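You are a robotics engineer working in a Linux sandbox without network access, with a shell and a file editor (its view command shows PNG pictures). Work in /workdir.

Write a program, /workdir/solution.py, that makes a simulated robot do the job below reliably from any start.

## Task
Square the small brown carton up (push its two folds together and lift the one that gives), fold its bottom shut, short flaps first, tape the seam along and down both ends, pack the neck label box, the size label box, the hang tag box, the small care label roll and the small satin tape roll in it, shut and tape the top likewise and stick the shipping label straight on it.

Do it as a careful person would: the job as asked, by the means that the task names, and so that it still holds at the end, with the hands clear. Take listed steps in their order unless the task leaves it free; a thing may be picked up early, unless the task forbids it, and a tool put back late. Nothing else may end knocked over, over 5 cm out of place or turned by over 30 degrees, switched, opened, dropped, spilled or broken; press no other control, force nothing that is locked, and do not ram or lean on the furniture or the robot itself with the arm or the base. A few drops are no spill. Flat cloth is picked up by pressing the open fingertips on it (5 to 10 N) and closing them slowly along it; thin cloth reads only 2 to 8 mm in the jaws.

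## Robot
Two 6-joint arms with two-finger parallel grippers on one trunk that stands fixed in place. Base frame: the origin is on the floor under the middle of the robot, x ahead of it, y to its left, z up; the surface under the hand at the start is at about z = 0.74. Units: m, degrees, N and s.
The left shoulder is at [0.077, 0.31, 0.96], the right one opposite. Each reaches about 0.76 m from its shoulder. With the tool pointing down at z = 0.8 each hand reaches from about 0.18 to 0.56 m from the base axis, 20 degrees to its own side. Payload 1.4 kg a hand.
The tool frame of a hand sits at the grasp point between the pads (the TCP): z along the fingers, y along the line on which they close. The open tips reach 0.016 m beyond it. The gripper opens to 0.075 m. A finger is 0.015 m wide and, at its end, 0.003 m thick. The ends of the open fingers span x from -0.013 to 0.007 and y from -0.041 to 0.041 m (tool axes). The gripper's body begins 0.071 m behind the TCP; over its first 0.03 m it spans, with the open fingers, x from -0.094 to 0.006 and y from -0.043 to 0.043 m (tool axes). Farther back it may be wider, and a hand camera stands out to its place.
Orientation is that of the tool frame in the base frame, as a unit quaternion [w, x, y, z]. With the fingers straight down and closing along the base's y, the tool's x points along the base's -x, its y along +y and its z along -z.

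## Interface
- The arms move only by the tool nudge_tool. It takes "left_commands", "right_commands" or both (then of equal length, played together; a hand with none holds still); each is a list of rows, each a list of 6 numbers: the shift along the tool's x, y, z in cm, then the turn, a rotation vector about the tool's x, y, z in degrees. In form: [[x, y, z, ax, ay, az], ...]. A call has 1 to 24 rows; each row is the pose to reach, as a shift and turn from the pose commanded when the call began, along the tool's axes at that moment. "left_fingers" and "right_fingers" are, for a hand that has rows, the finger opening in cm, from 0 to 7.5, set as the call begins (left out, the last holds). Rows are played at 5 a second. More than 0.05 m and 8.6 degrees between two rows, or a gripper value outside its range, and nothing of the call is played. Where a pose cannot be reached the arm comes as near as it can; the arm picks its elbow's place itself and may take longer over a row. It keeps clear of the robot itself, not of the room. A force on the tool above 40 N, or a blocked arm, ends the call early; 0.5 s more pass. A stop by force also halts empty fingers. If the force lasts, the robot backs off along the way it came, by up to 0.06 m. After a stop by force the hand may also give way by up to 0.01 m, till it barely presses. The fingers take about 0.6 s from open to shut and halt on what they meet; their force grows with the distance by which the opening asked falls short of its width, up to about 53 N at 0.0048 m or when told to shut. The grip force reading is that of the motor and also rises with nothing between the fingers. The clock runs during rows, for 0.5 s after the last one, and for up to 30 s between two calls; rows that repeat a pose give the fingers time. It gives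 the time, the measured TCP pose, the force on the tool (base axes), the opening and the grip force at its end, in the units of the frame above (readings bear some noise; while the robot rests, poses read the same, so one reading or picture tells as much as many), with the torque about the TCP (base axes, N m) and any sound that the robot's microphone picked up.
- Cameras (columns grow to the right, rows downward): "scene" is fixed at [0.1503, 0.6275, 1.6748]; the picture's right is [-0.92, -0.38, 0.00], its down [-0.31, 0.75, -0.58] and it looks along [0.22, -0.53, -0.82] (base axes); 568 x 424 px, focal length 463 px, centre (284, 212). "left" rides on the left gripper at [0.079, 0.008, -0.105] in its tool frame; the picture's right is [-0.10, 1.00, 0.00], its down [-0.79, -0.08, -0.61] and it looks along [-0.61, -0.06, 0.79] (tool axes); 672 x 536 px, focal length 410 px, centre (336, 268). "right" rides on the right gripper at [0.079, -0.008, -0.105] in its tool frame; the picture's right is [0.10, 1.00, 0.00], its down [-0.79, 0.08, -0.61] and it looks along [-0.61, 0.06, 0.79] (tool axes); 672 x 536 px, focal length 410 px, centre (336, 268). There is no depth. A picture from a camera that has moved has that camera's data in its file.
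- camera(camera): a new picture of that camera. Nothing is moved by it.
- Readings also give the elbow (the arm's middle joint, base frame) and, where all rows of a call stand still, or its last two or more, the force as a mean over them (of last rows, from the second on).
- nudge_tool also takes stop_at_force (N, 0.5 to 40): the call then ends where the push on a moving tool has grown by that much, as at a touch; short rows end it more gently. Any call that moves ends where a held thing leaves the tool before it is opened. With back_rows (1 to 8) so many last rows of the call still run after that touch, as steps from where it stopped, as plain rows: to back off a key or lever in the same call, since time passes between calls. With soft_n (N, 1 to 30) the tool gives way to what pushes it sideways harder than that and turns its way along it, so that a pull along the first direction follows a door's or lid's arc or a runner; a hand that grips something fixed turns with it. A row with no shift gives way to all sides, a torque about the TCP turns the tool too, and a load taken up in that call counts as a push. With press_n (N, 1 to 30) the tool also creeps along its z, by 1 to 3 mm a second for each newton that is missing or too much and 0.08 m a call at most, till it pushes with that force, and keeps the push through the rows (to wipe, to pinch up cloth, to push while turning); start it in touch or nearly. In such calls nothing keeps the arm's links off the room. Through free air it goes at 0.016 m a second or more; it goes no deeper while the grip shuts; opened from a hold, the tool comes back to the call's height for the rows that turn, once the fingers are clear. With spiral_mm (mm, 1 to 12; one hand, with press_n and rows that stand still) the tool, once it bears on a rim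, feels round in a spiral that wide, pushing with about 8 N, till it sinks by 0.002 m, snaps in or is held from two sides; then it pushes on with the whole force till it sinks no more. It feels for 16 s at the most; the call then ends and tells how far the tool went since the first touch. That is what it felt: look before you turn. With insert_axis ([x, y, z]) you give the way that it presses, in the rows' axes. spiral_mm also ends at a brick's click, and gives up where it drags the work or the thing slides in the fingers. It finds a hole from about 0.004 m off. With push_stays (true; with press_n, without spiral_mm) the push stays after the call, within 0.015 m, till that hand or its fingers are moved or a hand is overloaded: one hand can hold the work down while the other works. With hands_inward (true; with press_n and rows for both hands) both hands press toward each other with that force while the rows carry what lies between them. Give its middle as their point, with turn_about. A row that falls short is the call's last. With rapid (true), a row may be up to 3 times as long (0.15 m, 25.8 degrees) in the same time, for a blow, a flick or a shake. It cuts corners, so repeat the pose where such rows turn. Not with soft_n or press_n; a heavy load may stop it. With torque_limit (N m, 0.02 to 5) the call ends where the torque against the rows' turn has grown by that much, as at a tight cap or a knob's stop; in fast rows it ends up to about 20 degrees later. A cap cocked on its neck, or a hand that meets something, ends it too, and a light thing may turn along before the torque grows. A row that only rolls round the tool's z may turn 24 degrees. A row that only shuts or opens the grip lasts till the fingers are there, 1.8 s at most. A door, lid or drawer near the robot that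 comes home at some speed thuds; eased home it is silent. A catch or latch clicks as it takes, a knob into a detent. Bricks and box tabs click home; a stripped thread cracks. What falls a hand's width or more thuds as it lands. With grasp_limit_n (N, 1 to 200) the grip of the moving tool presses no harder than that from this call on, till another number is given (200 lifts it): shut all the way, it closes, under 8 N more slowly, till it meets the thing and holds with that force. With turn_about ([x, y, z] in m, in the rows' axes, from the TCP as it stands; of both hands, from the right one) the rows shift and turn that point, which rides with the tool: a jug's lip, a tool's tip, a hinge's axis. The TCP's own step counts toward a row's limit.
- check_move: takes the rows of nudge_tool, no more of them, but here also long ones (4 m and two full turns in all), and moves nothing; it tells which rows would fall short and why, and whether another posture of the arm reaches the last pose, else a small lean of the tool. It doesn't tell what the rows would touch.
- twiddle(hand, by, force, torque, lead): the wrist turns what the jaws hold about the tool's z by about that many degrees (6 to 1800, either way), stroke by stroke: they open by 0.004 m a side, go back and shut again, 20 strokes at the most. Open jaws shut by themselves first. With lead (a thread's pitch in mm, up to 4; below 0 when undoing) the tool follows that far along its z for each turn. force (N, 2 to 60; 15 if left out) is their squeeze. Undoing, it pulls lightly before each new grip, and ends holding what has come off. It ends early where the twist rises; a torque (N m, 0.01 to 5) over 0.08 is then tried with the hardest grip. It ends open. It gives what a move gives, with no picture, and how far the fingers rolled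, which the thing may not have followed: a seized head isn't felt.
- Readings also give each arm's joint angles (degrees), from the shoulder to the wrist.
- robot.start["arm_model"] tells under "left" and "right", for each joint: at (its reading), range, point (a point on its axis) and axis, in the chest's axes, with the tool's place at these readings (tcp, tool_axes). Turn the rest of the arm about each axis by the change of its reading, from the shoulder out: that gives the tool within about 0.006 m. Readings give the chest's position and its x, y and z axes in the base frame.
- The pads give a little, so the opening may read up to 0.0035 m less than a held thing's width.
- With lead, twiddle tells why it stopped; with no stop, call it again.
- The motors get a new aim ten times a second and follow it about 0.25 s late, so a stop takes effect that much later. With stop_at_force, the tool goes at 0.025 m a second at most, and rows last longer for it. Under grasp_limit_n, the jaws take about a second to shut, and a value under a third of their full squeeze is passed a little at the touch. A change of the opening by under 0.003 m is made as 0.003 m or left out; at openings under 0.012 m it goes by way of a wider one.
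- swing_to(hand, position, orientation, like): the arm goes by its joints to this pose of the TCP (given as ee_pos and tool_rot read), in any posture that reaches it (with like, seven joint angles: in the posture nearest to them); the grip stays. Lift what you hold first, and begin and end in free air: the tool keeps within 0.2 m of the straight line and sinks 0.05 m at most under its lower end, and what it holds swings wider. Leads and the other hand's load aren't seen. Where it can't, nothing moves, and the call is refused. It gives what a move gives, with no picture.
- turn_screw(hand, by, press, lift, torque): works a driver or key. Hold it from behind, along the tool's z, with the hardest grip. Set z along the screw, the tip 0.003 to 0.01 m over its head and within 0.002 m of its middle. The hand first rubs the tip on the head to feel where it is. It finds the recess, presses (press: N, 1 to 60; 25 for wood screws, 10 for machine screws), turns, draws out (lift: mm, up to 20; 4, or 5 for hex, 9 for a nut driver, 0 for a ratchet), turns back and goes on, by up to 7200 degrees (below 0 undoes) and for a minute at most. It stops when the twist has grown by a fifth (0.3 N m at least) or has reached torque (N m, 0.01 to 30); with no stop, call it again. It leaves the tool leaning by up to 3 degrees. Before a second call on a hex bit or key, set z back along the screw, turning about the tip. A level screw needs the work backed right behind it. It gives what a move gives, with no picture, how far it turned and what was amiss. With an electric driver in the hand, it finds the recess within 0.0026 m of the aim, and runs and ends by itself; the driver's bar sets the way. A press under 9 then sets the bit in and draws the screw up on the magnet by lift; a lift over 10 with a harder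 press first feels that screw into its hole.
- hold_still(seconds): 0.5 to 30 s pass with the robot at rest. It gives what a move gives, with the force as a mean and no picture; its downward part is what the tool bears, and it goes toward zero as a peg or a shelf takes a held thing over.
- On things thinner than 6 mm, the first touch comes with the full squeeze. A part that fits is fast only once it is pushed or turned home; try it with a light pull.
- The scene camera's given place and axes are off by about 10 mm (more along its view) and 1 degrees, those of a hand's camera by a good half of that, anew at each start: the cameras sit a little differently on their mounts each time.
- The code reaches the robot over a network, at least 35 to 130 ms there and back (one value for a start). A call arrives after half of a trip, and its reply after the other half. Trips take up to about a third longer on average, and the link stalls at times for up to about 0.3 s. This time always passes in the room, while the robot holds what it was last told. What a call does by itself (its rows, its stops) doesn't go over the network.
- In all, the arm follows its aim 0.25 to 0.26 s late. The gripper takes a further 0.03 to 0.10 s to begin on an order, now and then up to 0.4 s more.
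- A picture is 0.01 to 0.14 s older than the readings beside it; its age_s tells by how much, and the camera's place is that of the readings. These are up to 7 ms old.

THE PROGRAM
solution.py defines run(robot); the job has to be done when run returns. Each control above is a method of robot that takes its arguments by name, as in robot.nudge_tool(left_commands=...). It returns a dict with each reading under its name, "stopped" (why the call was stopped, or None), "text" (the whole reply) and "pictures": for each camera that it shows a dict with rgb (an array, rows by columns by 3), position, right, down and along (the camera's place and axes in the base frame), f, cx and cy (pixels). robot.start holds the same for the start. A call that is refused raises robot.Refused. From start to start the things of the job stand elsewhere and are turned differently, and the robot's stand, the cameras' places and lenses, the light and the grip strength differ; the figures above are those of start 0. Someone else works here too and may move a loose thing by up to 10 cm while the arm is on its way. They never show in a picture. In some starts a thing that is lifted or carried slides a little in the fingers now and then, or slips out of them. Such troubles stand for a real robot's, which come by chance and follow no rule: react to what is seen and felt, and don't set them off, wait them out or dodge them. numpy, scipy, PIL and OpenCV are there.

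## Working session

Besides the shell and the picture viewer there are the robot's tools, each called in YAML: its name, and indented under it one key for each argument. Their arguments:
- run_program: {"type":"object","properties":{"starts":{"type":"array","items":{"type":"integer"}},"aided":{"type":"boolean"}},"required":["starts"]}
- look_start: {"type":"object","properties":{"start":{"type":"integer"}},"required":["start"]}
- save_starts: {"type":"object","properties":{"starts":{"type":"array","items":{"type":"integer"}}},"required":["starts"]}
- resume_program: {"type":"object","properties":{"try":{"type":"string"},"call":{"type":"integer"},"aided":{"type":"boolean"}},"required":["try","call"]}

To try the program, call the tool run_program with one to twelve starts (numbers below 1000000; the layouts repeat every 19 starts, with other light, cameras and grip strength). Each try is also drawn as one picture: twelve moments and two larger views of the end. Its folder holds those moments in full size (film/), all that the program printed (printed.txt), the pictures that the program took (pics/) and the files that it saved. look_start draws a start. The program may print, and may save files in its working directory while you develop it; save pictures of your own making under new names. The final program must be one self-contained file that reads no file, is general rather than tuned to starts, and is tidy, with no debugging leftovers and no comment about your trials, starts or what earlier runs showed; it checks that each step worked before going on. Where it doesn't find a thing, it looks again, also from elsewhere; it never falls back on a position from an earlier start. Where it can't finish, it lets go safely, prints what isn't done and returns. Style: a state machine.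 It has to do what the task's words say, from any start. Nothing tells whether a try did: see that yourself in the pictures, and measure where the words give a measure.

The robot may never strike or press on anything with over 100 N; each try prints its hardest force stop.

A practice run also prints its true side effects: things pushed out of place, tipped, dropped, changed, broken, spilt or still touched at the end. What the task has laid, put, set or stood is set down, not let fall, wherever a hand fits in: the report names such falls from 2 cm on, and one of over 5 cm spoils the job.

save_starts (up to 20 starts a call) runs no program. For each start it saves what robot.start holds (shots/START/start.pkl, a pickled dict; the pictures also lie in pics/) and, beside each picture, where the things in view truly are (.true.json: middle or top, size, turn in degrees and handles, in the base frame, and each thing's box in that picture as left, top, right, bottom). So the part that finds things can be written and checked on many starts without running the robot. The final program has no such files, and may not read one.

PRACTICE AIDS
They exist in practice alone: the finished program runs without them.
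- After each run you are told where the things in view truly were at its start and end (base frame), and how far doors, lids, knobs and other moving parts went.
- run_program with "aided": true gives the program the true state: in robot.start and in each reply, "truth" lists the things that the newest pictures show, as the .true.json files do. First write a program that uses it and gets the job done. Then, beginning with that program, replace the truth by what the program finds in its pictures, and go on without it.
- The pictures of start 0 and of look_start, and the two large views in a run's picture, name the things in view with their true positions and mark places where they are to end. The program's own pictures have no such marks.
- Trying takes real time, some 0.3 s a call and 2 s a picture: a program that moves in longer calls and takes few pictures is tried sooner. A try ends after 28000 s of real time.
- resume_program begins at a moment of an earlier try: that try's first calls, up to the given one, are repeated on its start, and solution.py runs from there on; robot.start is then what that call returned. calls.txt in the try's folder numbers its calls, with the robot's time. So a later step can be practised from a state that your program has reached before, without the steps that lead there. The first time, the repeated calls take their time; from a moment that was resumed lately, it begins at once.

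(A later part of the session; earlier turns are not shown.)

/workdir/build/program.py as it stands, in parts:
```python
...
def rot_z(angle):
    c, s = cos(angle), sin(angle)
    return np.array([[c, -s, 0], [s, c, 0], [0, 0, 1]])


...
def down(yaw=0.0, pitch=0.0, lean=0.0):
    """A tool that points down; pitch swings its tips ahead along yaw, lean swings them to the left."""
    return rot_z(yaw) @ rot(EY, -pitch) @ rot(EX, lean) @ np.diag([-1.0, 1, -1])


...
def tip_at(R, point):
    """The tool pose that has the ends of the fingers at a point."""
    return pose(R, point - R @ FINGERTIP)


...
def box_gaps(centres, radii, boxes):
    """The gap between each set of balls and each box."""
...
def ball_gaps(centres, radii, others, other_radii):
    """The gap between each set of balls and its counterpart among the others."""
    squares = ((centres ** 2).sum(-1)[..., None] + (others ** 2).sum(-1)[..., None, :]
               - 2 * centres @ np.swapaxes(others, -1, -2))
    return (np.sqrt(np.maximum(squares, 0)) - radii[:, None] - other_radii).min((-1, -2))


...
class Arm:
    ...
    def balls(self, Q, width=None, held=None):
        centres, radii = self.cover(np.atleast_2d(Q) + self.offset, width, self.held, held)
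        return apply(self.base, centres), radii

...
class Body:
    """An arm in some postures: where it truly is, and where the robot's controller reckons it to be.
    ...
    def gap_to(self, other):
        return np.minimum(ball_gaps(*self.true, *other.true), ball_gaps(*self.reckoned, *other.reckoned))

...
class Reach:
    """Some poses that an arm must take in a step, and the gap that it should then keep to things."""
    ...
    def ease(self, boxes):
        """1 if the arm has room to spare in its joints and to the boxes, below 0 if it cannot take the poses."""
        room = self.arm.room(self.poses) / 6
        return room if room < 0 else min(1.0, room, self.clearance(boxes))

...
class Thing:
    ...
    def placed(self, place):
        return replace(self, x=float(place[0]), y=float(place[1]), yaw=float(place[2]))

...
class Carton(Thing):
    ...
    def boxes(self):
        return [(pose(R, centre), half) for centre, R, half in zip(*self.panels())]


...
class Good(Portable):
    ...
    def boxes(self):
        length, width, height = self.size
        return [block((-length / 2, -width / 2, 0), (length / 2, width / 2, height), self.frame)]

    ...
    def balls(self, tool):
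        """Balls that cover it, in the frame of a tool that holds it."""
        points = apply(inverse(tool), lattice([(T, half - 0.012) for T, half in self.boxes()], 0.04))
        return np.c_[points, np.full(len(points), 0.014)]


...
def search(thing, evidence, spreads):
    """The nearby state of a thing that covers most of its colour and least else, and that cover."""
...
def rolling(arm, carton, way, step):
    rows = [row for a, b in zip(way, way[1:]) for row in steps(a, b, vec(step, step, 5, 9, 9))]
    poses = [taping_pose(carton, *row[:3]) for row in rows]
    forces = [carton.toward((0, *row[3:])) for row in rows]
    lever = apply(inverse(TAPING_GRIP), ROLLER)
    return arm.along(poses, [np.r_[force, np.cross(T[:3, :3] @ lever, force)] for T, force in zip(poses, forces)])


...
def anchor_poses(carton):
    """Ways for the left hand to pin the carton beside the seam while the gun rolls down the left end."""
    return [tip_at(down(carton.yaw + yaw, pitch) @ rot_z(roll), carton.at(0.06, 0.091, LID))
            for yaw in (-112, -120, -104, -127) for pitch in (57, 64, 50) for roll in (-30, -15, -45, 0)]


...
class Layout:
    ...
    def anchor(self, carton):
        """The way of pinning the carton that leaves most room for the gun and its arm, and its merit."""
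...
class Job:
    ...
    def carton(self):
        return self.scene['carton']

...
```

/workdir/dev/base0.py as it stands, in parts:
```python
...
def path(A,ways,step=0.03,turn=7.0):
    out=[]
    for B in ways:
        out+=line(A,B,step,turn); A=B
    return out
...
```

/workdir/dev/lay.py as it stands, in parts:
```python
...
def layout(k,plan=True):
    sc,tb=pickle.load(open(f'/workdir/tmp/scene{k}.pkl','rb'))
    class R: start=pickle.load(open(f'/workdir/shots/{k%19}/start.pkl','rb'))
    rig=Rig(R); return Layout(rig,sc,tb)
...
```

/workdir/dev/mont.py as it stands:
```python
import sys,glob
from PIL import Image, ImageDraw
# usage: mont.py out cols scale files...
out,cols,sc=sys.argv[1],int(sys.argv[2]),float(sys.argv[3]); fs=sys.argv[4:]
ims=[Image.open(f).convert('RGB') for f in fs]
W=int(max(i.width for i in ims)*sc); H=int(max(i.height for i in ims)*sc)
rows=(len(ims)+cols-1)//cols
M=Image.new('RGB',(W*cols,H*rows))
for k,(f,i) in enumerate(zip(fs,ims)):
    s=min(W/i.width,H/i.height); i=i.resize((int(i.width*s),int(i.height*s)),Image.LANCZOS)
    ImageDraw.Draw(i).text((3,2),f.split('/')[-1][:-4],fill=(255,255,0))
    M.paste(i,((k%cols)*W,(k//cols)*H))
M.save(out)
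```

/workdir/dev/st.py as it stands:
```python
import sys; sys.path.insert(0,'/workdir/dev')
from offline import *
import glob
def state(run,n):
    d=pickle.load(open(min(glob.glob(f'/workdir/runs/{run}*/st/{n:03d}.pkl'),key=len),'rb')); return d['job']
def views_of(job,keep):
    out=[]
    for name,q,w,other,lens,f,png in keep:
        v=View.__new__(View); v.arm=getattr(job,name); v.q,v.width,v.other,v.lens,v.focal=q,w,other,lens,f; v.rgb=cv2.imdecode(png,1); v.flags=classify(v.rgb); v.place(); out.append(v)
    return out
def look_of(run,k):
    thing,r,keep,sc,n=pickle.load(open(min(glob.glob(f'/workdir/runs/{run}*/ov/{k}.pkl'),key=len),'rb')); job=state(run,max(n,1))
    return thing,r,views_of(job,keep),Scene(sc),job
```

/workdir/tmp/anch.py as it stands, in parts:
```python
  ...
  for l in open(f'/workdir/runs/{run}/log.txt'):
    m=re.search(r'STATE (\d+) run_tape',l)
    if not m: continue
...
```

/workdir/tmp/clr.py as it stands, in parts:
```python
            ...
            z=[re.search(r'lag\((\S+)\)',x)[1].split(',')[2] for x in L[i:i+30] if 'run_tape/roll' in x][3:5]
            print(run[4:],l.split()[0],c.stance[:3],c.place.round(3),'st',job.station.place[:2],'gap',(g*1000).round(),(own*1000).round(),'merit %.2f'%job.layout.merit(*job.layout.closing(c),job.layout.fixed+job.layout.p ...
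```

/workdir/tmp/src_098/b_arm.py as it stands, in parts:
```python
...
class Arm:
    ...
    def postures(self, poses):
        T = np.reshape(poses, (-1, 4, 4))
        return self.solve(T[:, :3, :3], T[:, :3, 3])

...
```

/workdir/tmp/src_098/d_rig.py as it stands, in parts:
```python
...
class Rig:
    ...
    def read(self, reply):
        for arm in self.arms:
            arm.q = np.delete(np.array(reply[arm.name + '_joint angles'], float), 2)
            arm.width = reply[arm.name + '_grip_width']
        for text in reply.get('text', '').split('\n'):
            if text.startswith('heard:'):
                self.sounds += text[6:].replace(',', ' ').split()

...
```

```bash
cd /workdir; sed -n 28,92p src/d_rig.py; grep -n "def balls" -A22 src/b_arm.py; grep -n "def hand_balls" -B3 -A16 src/b_arm.py; cat > tmp/a1.py <<'E'
import sys; sys.path.insert(0,'/workdir/dev')
from st import *
np.set_printoptions(precision=1,suppress=True,linewidth=200)
import re
for f in sorted(glob.glob('/workdir/runs/09[2-9]_start*/log.txt')):
    L=open(f).read().split('\n'); run=f.split('/')[-2]
    for i,l in enumerate(L):
        m=re.search(r'STATE (\d+) run_tape',l)
        if not m: continue
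        try: job=state(run,int(m[1]))
        except Exception as e: continue
        seg=[]
        for x in L[i+1:]:
            if 'STATE' in x: break
            seg.append(x)
        c=job.carton; T,v=job.layout.anchor(c)
        mo=rolling(job.right,c,[*TAPE_FALL,*TAPE_CUT[1:]],0.02); gun=Body(job.right,mo.rows,HANDLE,GUN_BALLS,mo.push)
        hand=Body(job.left,job.left.postures(T)[0],0.0,pushes=[np.r_[ANCHOR_PUSH,ZERO]])
        g=ball_gaps(*hand.true,*gun.true); k=[np.allclose(T,A) for A in anchor_poses(c)].index(True)
        print(run,c.stance[:3],(c.place*[1000,1000,1]).round(),'merit %.2f'%v,'k',k,'true gap %.0f at %d'%(1000*g.min(),g.argmin()),'|',*[x.split('TEXT')[-1].split('PRINT')[-1][:60] for x in seg if 'leant' in x or 'PRINT' in x][:2])
E
python tmp/a1.py
```

```text
    def call(self, control, **arguments):
        try:
            reply = getattr(self.robot, control)(**arguments)
        except self.robot.Refused as refusal:
            raise Setback(f'the robot refused a move ({refusal})') from None
        if control != 'camera':
            self.read(reply)
        return reply

    def synchronise(self, arm, rise=0.0):
        """Rows count from the commanded pose, which cannot be read; an absolute move makes it known."""
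        arm.push = np.zeros(6)
        target = raised(arm.nominal(arm.q), rise)
        x, y, z, w = Rotation.from_matrix(target[:3, :3]).as_quat()
        try:
            self.call('swing_to', hand=arm.name, position=target[:3, 3].tolist(),
                      orientation=[float(v) for v in (w, x, y, z)])
        except Setback:
            target = arm.nominal(arm.q)
        arm.command, arm.aim, arm.heading = target, arm.q, np.zeros(6)

    def wait(self, seconds):
        self.call('hold_still', seconds=seconds)

    def play(self, *motions, **options):
        """Plays the motions together; the shorter ones hold their last row."""
        count = max(len(motion.rows) for motion in motions)
        tracks = [self.track(motion, count) for motion in motions]
        rows = []
        for k in range(count):
            pairs = [(track[k], track[k + 1]) for track in tracks]
            size = max(np.max(np.divide(apart(a[0], b[0]), (0.049, 8.5))) for a, b in pairs)
            rows += [[(blend(a[0], b[0], t), *b[1:]) for a, b in pairs] for t in steps(0, 1, 1 / max(size, 1))]
        grips = {m.arm.name + '_fingers': 100.0 * m.grip for m in motions if m.grip is not None}
        for first in range(0, len(rows), 24):
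            part, commands = rows[first:first + 24], {}
            for i, motion in enumerate(motions):
                moves = [inverse(motion.arm.command) @ row[i][0] for row in part]
                commands[motion.arm.name + '_commands'] = [
                    np.r_[100 * T[:3, 3], rotvec(T[:3, :3])].tolist() for T in moves]
            reply = self.call('nudge_tool', **commands, **(grips if first == 0 else {}), **options)
            for motion, state in zip(motions, part[-1]):
                motion.arm.command, motion.arm.aim, motion.arm.heading, motion.arm.push = state
            if reply['stopped'] or 'out of reach' in reply['text']:
                for arm in self.arms:
                    self.synchronise(arm)
                    arm.wariness += 0.003 * (f'{arm.name} hand out of reach' in reply['text']
                                             and "robot's body" in reply['text'])
                raise Setback(f"a move was stopped ({reply['stopped'] or 'out of reach'})")

    @staticmethod
    def track(motion, count):
        """Command, aim, heading and push of an arm before the motion and after each of its rows."""
        arm = motion.arm
        if isinstance(motion.push, list):
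            pushes = [np.r_[push, ZERO][:6] for push in padded(motion.push, count)]
        else:
            last = arm.push if motion.push is None else np.r_[motion.push, ZERO][:6]
            pushes = np.linspace(arm.push, last, count + 1)[1:]
        track = [(arm.command, arm.aim, arm.heading, arm.push)]
        for q, push in zip(padded(motion.rows, count), pushes):
            heading = np.clip(track[-1][2] + (q - track[-1][1]) / 0.08, -1, 1)
            track.append((arm.nominal(arm.lead(q, heading, push)), q, heading, push))
        return track

181:    def balls(self, Q, width=None, held=None):
182-        centres, radii = self.cover(np.atleast_2d(Q) + self.offset, width, self.held, held)
183-        return apply(self.base, centres), radii
184-
185-    def own_gap(self, Q, width=None):
186-        """The gap from the hand to the trunk and to its own upper arm, as the robot's controller reckons it."""
187-        centres, radii = self.cover(Q, width)
188-        shoulder, elbow = self.chain(Q)[2][:2]
189-        own = np.stack([shoulder + (elbow - shoulder) * t for t in np.linspace(0, 0.5, 6)]
190-                       + [0 * shoulder + self.root - EZ * depth for depth in (0.04, 0.08)], 1)
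191-        hand = len(hand_balls(0.0)) + 2
192-        return np.minimum(ball_gaps(centres[:, :hand], radii[:hand], own, vec(*[0.049] * 6, 0.069, 0.069)),
193-                          box_gaps(centres, radii, TRUNK).min(1)) - self.wariness
194-
195-
196-@functools.lru_cache(None)
197-def hand_balls(width):
198-    """Balls (x, y, z, radius) over the gripper in the tool frame."""
199-    finger = ((1.5, 1.5, 13, 4.5), (0, 2.5, 5, 6), (-1, 3.5, -5, 7), (-13, 3.5, -5, 7), (-3, 6, -20, 9),
200-              (-24, 6, -20, 9), (-6, 10, -36, 12), (-36, 10, -36, 12), (-8, 14, -53, 14), (-36, 14, -53, 14),
201-              (-62, 14, -55, 14), (-84, 14, -58, 13))
202-    balls = [(x, side * (width * 500 + y), z, r) for x, y, z, r in finger for side in (1, -1)]
203-    balls += [(x, y, -77, 15) for x in (-83, -58, -32, -7) for y in (-32, -11, 11, 32)]
194-
195-
196-@functools.lru_cache(None)
197:def hand_balls(width):
198-    """Balls (x, y, z, radius) over the gripper in the tool frame."""
199-    finger = ((1.5, 1.5, 13, 4.5), (0, 2.5, 5, 6), (-1, 3.5, -5, 7), (-13, 3.5, -5, 7), (-3, 6, -20, 9),
200-              (-24, 6, -20, 9), (-6, 10, -36, 12), (-36, 10, -36, 12), (-8, 14, -53, 14), (-36, 14, -53, 14),
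201-              (-62, 14, -55, 14), (-84, 14, -58, 13))
202-    balls = [(x, side * (width * 500 + y), z, r) for x, y, z, r in finger for side in (1, -1)]
203-    balls += [(x, y, -77, 15) for x in (-83, -58, -32, -7) for y in (-32, -11, 11, 32)]
204-    balls += [(-44, 0, z, 31) for z in (-112, -135, -158, -180)]
205-    balls += [(x, 0, -125, 11) for x in (0, 20, 40, 60)] + [(83, 0, -122, 21)]
206-    return np.array(balls) / 1000
207-
092_start1 inv [419. -17.  47.] merit 1.00 k 6 true gap 24 at 18 |
092_start1 upr [439. -24.  47.] merit 1.00 k 6 true gap 24 at 18 |
092_start19 inv [430. -24.  47.] merit 1.00 k 6 true gap 24 at 18 |
092_start19 upr [440. -22.  48.] merit 1.00 k 6 true gap 24 at 18 |  run_tape: the tape broke on the way
092_start19 upr [439. -21.  48.] merit 1.00 k 6 true gap 24 at 18 |  run_tape: a move was stopped (stopped in row 12 (right hand
092_start25 inv [416.  35.  50.] merit 0.73 k 5 true gap 15 at 11 |
092_start25 upr [437.   2.  48.] merit 1.00 k 6 true gap 24 at 14 |
092_start26 inv [408.  -7.  48.] merit 0.89 k 4 true gap 18 at 21 |
092_start26 upr [438. -27.  47.] merit 1.00 k 6 true gap 24 at 18 |
092_start31 inv [419.   5.  46.] merit 0.95 k 4 true gap 19 at 18 |
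092_start31 upr [432. -12.  45.] merit 1.00 k 6 true gap 24 at 18 |
092_start33 inv [420.   3.  48.] merit 0.95 k 4 true gap 19 at 18 |
092_start33 upr [437. -21.  46.] merit 1.00 k 6 true gap 24 at 18 |
092_start34 inv [414.   3.  46.] merit 0.95 k 4 true gap 19 at 18 |
092_start34 upr [431. -17.  44.] merit 1.00 k 6 true gap 24 at 18 |
092_start35 inv [426.  25.  49.] merit 0.74 k 5 true gap 15 at 21 |
092_start35 upr [434. -11.  46.] merit 1.00 k 6 true gap 24 at 18 |
092_start36 inv [419.  17.  48.] merit 0.91 k 4 true gap 19 at 18 |
092_start36 upr [432. -14.  47.] merit 1.00 k 6 true gap 24 at 18 |
092_start37 inv [417. -11.  48.] merit 1.00 k 6 true gap 24 at 18 |
092_start37 upr [433. -18.  47.] merit 1.00 k 12 true gap 25 at 17 |
094_start39 inv [432. -33.  48.] merit 1.00 k 6 true gap 24 at 18 |
094_start41 inv [419. -13.  48.] merit 1.00 k 16 true gap 20 at 21 |
094_start45 inv [407.  -1.  40.] merit 0.62 k 0 true gap 12 at 14 |  run_tape: the tape broke on the way
094_start47 inv [407.  -8.  46.] merit 0.95 k 4 true gap 19 at 18 |  run_tape: the tape gun has snagged
094_start47 inv [385.  -3.  45.] merit 0.67 k 5 true gap 13 at 21 |
094_start50 inv [380.  27.  43.] merit -0.28 k 25 true gap -3 at 9 |  the left forearm leant on something, up to 12 N  run_tape: the tape gun has snagged
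099_start112 inv [413.  25.  44.] merit -0.14 k 25 true gap -2 at 9 |  the left forearm leant on something, up to 11 N  run_tape: the tape gun has snagged
```

```bash
cd /workdir; cat > tmp/a2.py <<'E'
import sys; sys.path.insert(0,'/workdir/dev')
from st import *
np.set_printoptions(precision=2,suppress=True,linewidth=200)
job=state('099_start112',22); L=job.layout
opts=[(y,p,r) for y in range(-90,-145,-7) for p in (43,50,57,64,71) for r in (-60,-45,-30,-15,0,15,30)]
for place in ((413,25,44),(380,27,43),(407,-1,40),(410,40,40),(400,20,35),(420,-15,47)):
    c=job.carton.placed(np.array(place)*(.001,.001,1))
    mo=rolling(job.right,c,[*TAPE_FALL,*TAPE_CUT[1:]],0.02); gun=Body(job.right,mo.rows,HANDLE,GUN_BALLS,mo.push)
    res=[]
    for y,p,r in opts:
        T=tip_at(down(c.yaw+y,p)@rot_z(r),c.at(0.06,0.091,LID))
        e=Reach(job.left,[T]).ease(FIXTURES+job.scene.boxes(c))
        if e<0: continue
        hand=Body(job.left,job.left.postures(T)[0],0.0,pushes=[np.r_[ANCHOR_PUSH,ZERO]])
        lid=box_gaps(*job.left.balls(job.left.postures(T)[0],0.0),c.boxes()); 
        res.append((round(min(e,hand.gap_to(gun).min()/0.02),2),round(e,2),y,p,r))
    print(place,'now %.2f'%L.anchor(c)[1],[tuple(map(float,x)) for x in sorted(res,reverse=True)[:5]])
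E
python tmp/a2.py; grep -h LAYOUT runs/09[2-9]_start*/log.txt | awk '{print $7,$8,$13,$14}' | sort | uniq -c
```

```text
(413, 25, 44) now -0.10 [(-0.1, 1.0, -104.0, 57.0, -15.0), (-0.12, 1.0, -111.0, 64.0, 0.0), (-0.15, 1.0, -104.0, 64.0, -30.0), (-0.2, 1.0, -104.0, 57.0, -30.0), (-0.22, 1.0, -118.0, 71.0, 15.0)]
(380, 27, 43) now -0.51 [(-0.46, 1.0, -111.0, 71.0, -60.0), (-0.48, 1.0, -97.0, 57.0, -30.0), (-0.51, 1.0, -104.0, 64.0, -15.0), (-0.53, 1.0, -118.0, 71.0, -30.0), (-0.54, 1.0, -111.0, 71.0, -45.0)]
(407, -1, 40) now 0.05 [(0.05, 1.0, -104.0, 57.0, -30.0), (0.01, 1.0, -104.0, 64.0, -30.0), (0.01, 1.0, -104.0, 64.0, -45.0), (0.01, 1.0, -111.0, 64.0, -15.0), (-0.0, 1.0, -111.0, 71.0, -15.0)]
(410, 40, 40) now -0.89 [(-0.89, 1.0, -97.0, 64.0, -30.0), (-0.89, 1.0, -104.0, 57.0, 0.0), (-0.92, 1.0, -97.0, 57.0, -30.0), (-0.94, 1.0, -104.0, 64.0, 0.0), (-0.96, 1.0, -111.0, 64.0, 15.0)]
(400, 20, 35) now -0.92 [(-0.91, 1.0, -97.0, 57.0, -30.0), (-0.92, 1.0, -104.0, 57.0, 0.0), (-0.98, 1.0, -111.0, 64.0, 15.0), (-0.99, 1.0, -97.0, 64.0, -30.0), (-1.0, 1.0, -104.0, 64.0, 0.0)]
(420, -15, 47) now 1.00 [(1.0, 1.0, -111.0, 71.0, -45.0), (1.0, 1.0, -111.0, 64.0, -45.0), (1.0, 1.0, -118.0, 71.0, -15.0), (1.0, 1.0, -118.0, 71.0, -30.0), (1.0, 1.0, -118.0, 71.0, -45.0)]
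     12 (410,-20) 43.0 (430,-20) 43.0
      5 (410,0) 43.0 (430,-20) 43.0
      1 (410,0) 43.0 (430,0) 43.0
      5 (410,20) 43.0 (430,-20) 43.0
      4 (410,20) 43.0 (430,0) 43.0
      3 (430,-20) 43.0 (450,-20) 43.0
```

```bash
cd /workdir; awk '$1>=222 && $1<=232' runs/094_start47/log.txt | cut -c1-150; cat dev/tape2.py | head -20; python dev/tape2.py 092 094 099 | cut -c1-220; awk '$2>400 && $2<1250' runs/098_start115/calls.txt | awk '{s=substr($4,1,1); if (s=="s") printf "[%s %s]",$1,$2; }'
```

```text
222   399   TEXT heard: rip
222   399   start_tape/<genexpr>/catch_tape/roll:[2646] R lag(-2,4,-2) F[10, -4, -4] w21.8 | err (1,1,-1) -0 tilt 90 l90 f90 b86 W87 r90
223   401   TEXT heard: rip
223   401   start_tape/<genexpr>/catch_tape/roll:[2646] R lag(-1,3,-4) F[4, -4, -11] w21.8 | err (1,1,-1) -0 tilt 90 l90 f90 b86 W87 r90
223   401 STATE 21 run_tape
224   402   run_tape/roll:[2674] R lag(-1,3,-0) F[0, -2, -10] w21.8 | err (1,1,-1) -0 tilt 90 l90 f90 b86 W87 r90
225   405   TEXT heard: rip, rip
225   405   run_tape/roll:[2674] R lag(-3,5,-1) F[6, 2, 2] w21.8 | err (1,1,-1) -0 tilt 90 l90 f90 b90 W87 r90
226   406   run_tape/lift:[2675] L lag(0,-3,2) F[0, -2, -3] w0.0 | err (1,1,-1) -0 tilt 90 l90 f90 b90 W87 r90
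227   410   run_tape/travel:[2677] L lag(-5,-0,-7) | err (-0,1,-1) -0 tilt 90 l90 W87 b90 f90 r90
228   412   run_tape:[2678] L lag(-1,-3,6) F[0, 2, 5] w0.0 | err (-0,-0,-1) -0 tilt 90 l90 W87 b90 f90
229   413   run_tape:[2679] L lag(-2,-3,-0) F[-2, 3, 20] w0.0 | err (-0,-0,-1) -0 tilt 90 l90 W87 b90 f90
230   418   TEXT heard: rip, rip, rip
230   418   run_tape/roll:[2681] R lag(4,-4,-9) F[0, -8, -1] w21.8 | err (-1,-0,-1) -0 tilt 90 l90 W87 b90 f90
231   420   TEXT heard: rip
231   420   run_tape/roll:[2681] R lag(2,-0,11) F[-6, 12, -2] w21.8 | err (-1,-1,-1) -0 tilt 90 l90 W87 b90 f90
232   421   run_tape/roll:[2681] R lag(2,1,30) F[-6, 4, 6] w21.8 | err (-0,-1,-1) -0 tilt 90 l90 W87 b90 f90
232   421 PRINT run_tape: the tape gun has snagged
import sys,glob,re
for run in sys.argv[1:]:
  for d in sorted(glob.glob(f'/workdir/runs/{run}_*')):
    try: L=open(d+'/log.txt').read().split('\n')
    except: continue
    out=None
    for l in L:
        if 'STATE' in l:
            if out: print(d.split('/')[-1].replace('start',''),' '.join(out))
            out=[] if 'run_tape' in l else None
        elif out is not None:
            m=re.search(r'run_tape/roll.* R lag\((.*?)\)',l)
            if m: out.append('('+m.group(1)+')')
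            if 'snap' in l: out.append('SNAP')
            if 'leant' in l: out.append('LEANT')
            if 'PRINT' in l: out.append(l.split(':')[-1])
092_1 (-1,2,-0) (-4,5,-4) (3,-3,-6) (3,-2,1) (2,-2,2) (1,-1,4) SNAP
092_1 (0,2,1) (-4,4,-0) (4,-4,-3) (-1,-3,0) (-1,-2,-2) (0,-0,5) SNAP
092_19 (-2,3,-3) (-4,5,-6) (3,-4,-5) (5,-5,-4) (5,-5,-2) (-0,-0,2) SNAP
092_19 (-1,3,0) (-5,7,-3) (2,-3,-4) (3,-5,-3) SNAP (3,-5,-3) (-1,-1,3) SNAP  the tape broke on the way
092_19 (-1,4,-3) (-6,7,-5) (1,-3,-5) (5,-7,-3) SNAP (4,-7,-7) (-1,-0,2) SNAP  the held thing left the tool; the commanded pose is now the measured one)
092_25 (-1,3,1) (-6,7,-8) (1,-3,-8) (6,-6,-6) (6,-7,-2) (-1,-1,3) SNAP
092_25 (-2,4,0) (-6,6,-5) (1,-2,-5) (2,-3,-3) (1,-3,-3) (-1,1,5) SNAP
092_26 (-1,3,-2) (-5,7,-7) (3,-4,-8) (2,-2,1) (4,-3,-0) (-0,-0,3) SNAP
092_26 (-1,3,-3) (-6,7,-7) (2,-3,-8) (1,-3,-2) (1,-3,-4) (-0,1,5) SNAP
092_31 (-1,3,1) (-3,6,-5) (0,-4,-6) (3,-6,-1) (3,-4,-4) (-1,-0,3) SNAP
092_31 (-3,5,-1) (-4,5,-4) (2,-2,-4) (3,-6,-4) (3,-6,-7) (-0,-1,4) SNAP
092_33 (-2,3,-0) (-5,5,-5) (4,-3,-7) (2,-1,5) (2,-2,-2) (2,-1,1) SNAP
092_33 (-1,4,-3) (-4,5,-4) (2,-3,-6) (1,-3,1) (1,-3,-4) (-0,0,3) SNAP
092_34 (2,3,-3) (-3,5,-5) (1,-3,-8) (1,-0,6) (-0,-1,4) (-1,-2,1) SNAP
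092_34 (-2,3,-2) (-4,8,-0) (1,-4,-5) (-2,0,7) (-2,1,-1) (-2,1,4) SNAP
092_35 (-1,1,-2) (-5,6,-8) (2,-4,-11) (3,-4,2) (4,-5,-2) (-0,0,2) SNAP
092_35 (-1,7,-3) (-5,7,-6) (2,-2,-7) (3,-4,-2) (2,-3,-6) (1,-0,4) SNAP
092_36 (-2,2,-1) (-5,6,-4) (2,-2,-10) (1,-1,6) (1,-1,0) (0,-1,3) SNAP
092_36 (-2,4,-4) (-5,7,-6) (2,-3,-7) (1,-3,-1) (1,-2,-3) (-0,0,2) SNAP
092_37 (-0,2,-1) (-4,5,-6) (2,-3,-10) (2,-1,7) (4,-3,-2) (1,0,4) SNAP
092_37 (-1,4,-3) (-4,6,-6) (1,-4,-9) (1,-3,-1) (-0,-3,-3) (-1,1,6) SNAP
094_39 (-0,2,-3) (-3,5,-6) (3,-4,-8) (0,-2,-3) (0,-2,-2) (1,-1,-1) (0,-1,1)
094_41 (-1,4,-1) (-6,7,-5) (2,-3,-8) (1,-3,-0) (2,-2,-2) (3,-3,1) (0,-0,4)
094_45 (1,4,-1) (-3,7,1) (2,-2,-7) SNAP (1,2,3) (4,-1,1) (3,-1,1) (-1,1,3)  the tape broke on the way SNAP
094_47 (-1,3,-0) (-3,5,-1) (4,-4,-9) (2,-0,11) (2,1,30)  the tape gun has snagged SNAP
094_47 (-0,4,-1) (-4,6,-4) (2,-2,-8) (1,-2,8) (3,-2,-5) (3,-2,-2) (2,-1,2)
094_50 (-0,3,0) (-5,6,-3) LEANT (39,-38,31)  the tape gun has snagged LEANT SNAP
099_112 (-1,2,-2) (-5,6,-8) LEANT (37,-39,25)  the tape gun has snagged LEANT SNAP
```

```bash
cd /workdir; P=runs/098_start118/pics; ls $P | grep png | awk -F_ '$1>440 && $1<660' | tr '\n' ' '; sed -n 215,290p src/i_handling.py
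```

```text
446_left.png 447_right.png 449_left.png 460_left.png 461_right.png 464_left.png 475_left.png 476_right.png 478_left.png 488_left.png 489_right.png 500_left.png 501_right.png 503_right.png 513_left.png 525_left.png 526_right.png 528_right.png 530_right.png 532_right.png 535_right.png 546_left.png 547_right.png 550_right.png 552_right.png 554_right.png 557_right.png 568_left.png 569_right.png 571_right.png 573_right.png 575_right.png 587_left.png 588_right.png 590_right.png 598_left.png 613_left.png 621_right.png 623_right.png 625_right.png 627_right.png 630_right.png 632_right.png 636_right.png 640_right.png class Grasp:
    """A hand about a good, across its width; the fingers point along its x, that far beyond its middle.

    A hand that comes askew turns the good into line as it shuts.
    """
    arm: Arm
    good: Good
    pitch: float
    offset: float = 0.0
    skew: float = 0.0

    @property
    def opening(self):
        return OPEN if self.skew else min(OPEN, self.good.size[1] + 0.022)

    def aligned(self, good):
        x, y, _ = good.over(self.offset, 0, 0) - rot_z(good.yaw + self.skew) @ EX * self.offset
        return good.placed((x, y, good.yaw + self.skew))

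    def pose(self, good):
        point = good.at(self.offset + 0.007 * math.tan(rad(max(self.pitch, 0))), 0, good.size[2] - 0.016)
        return tip_at(down(good.yaw, self.pitch), point)

    def reach(self, good=None):
        T = self.pose(good or self.aligned(self.good))
        return Reach(self.arm, [T, raised(T, 0.03)], self.opening, gap=0.006)


def tipping_poses(thing, side, yaw, pitch):
    """The way down onto a thing on edge, the tilt that takes it past its balance, and the way off it."""
    half, middle = thing.thickness / 2, thing.centre[2] - TABLE
    T = tip_at(down(thing.yaw + yaw, pitch), thing.centre + EZ * (middle - 0.018))
    hinge = pose(rot_z(thing.yaw), thing.over(0, side * half, 0))
    tilts = [hinge @ pose(rot(-EX * side, angle), ZERO) @ inverse(hinge) @ T
             for angle in steps(0, azimuth((middle, half)) + 14, 6)]
    return [raised(T, HOVER), T, *tilts, shifted(tilts[-1], EZ * 0.01 - tilts[-1][:3, 2] * 0.045)]


@dataclass(frozen=True)
class Berth:
    """A good's place on the carton's middle line: how far right of its middle and how far above its floor."""
    along: float
    layer: float
    pitch: float
    offset: float

    def holding(self, good, carton):
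        x, y, z = carton.over(0, -self.along, 2 * CARD + 0.0005 + self.layer)
        return replace(good, x=x, y=y, yaw=carton.yaw - 90, base=z)


BERTHS = {'neck label box': Berth(0.065, 0, 46, 0.01), 'size label box': Berth(0.073, 0.034, 46, 0.002),
          'hang tag box': Berth(-0.047, 0, -3, 0.034), 'care label roll': Berth(-0.008, 0.036, 1, 0),
          'satin tape roll': Berth(-0.07, 0.036, -7, 0)}


def threaded(arm, start, width, held, carton):
    """Poses from inside the carton up past its standing flaps, each as clear of them as reach allows."""
    changes = np.array(list(itertools.product(np.linspace(-1, 1, 5), (-1, 0, 1), np.linspace(-1, 1, 5), (-1, 0, 1))))
    ahead, aside, boxes, poses = carton.toward(EY), carton.toward(EX), carton.boxes()[:8], [start]
    shifts = changes[:, :2] @ (0.01 * ahead, 0.004 * aside) + EZ * 0.018
    turns = turned(changes[:, 2:] @ (5 * aside, 2 * ahead))
    while poses[-1][2, 3] < TABLE + 0.235:
        R, p = turns @ poses[-1][:3, :3], poses[-1][:3, 3] + shifts
        Q, room = arm.solve(R, p)
        gaps = box_gaps(*arm.balls(Q, width, held), boxes).min(1)
        merit = (np.minimum(gaps, 0.016) / 0.003 + np.minimum(room, 12) / 2
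                 + np.minimum(arm.solve(R, p + EZ * 0.04)[1], 12) / 8 - 0.1 * (changes ** 2).sum(1))
        poses.append(pose(R[np.argmax(merit)], p[np.argmax(merit)]))
    return poses


LABEL_FREE, LABEL_ACROSS = 0.083, 0.038


@dataclass(frozen=True)
```

```bash
cd /workdir; P=runs/098_start118/pics; python dev/mont.py tmp/m.png 3 0.55 $P/500_left.png $P/513_left.png $P/525_left.png $P/546_left.png $P/568_left.png $P/587_left.png
```

```text
(no output)
```

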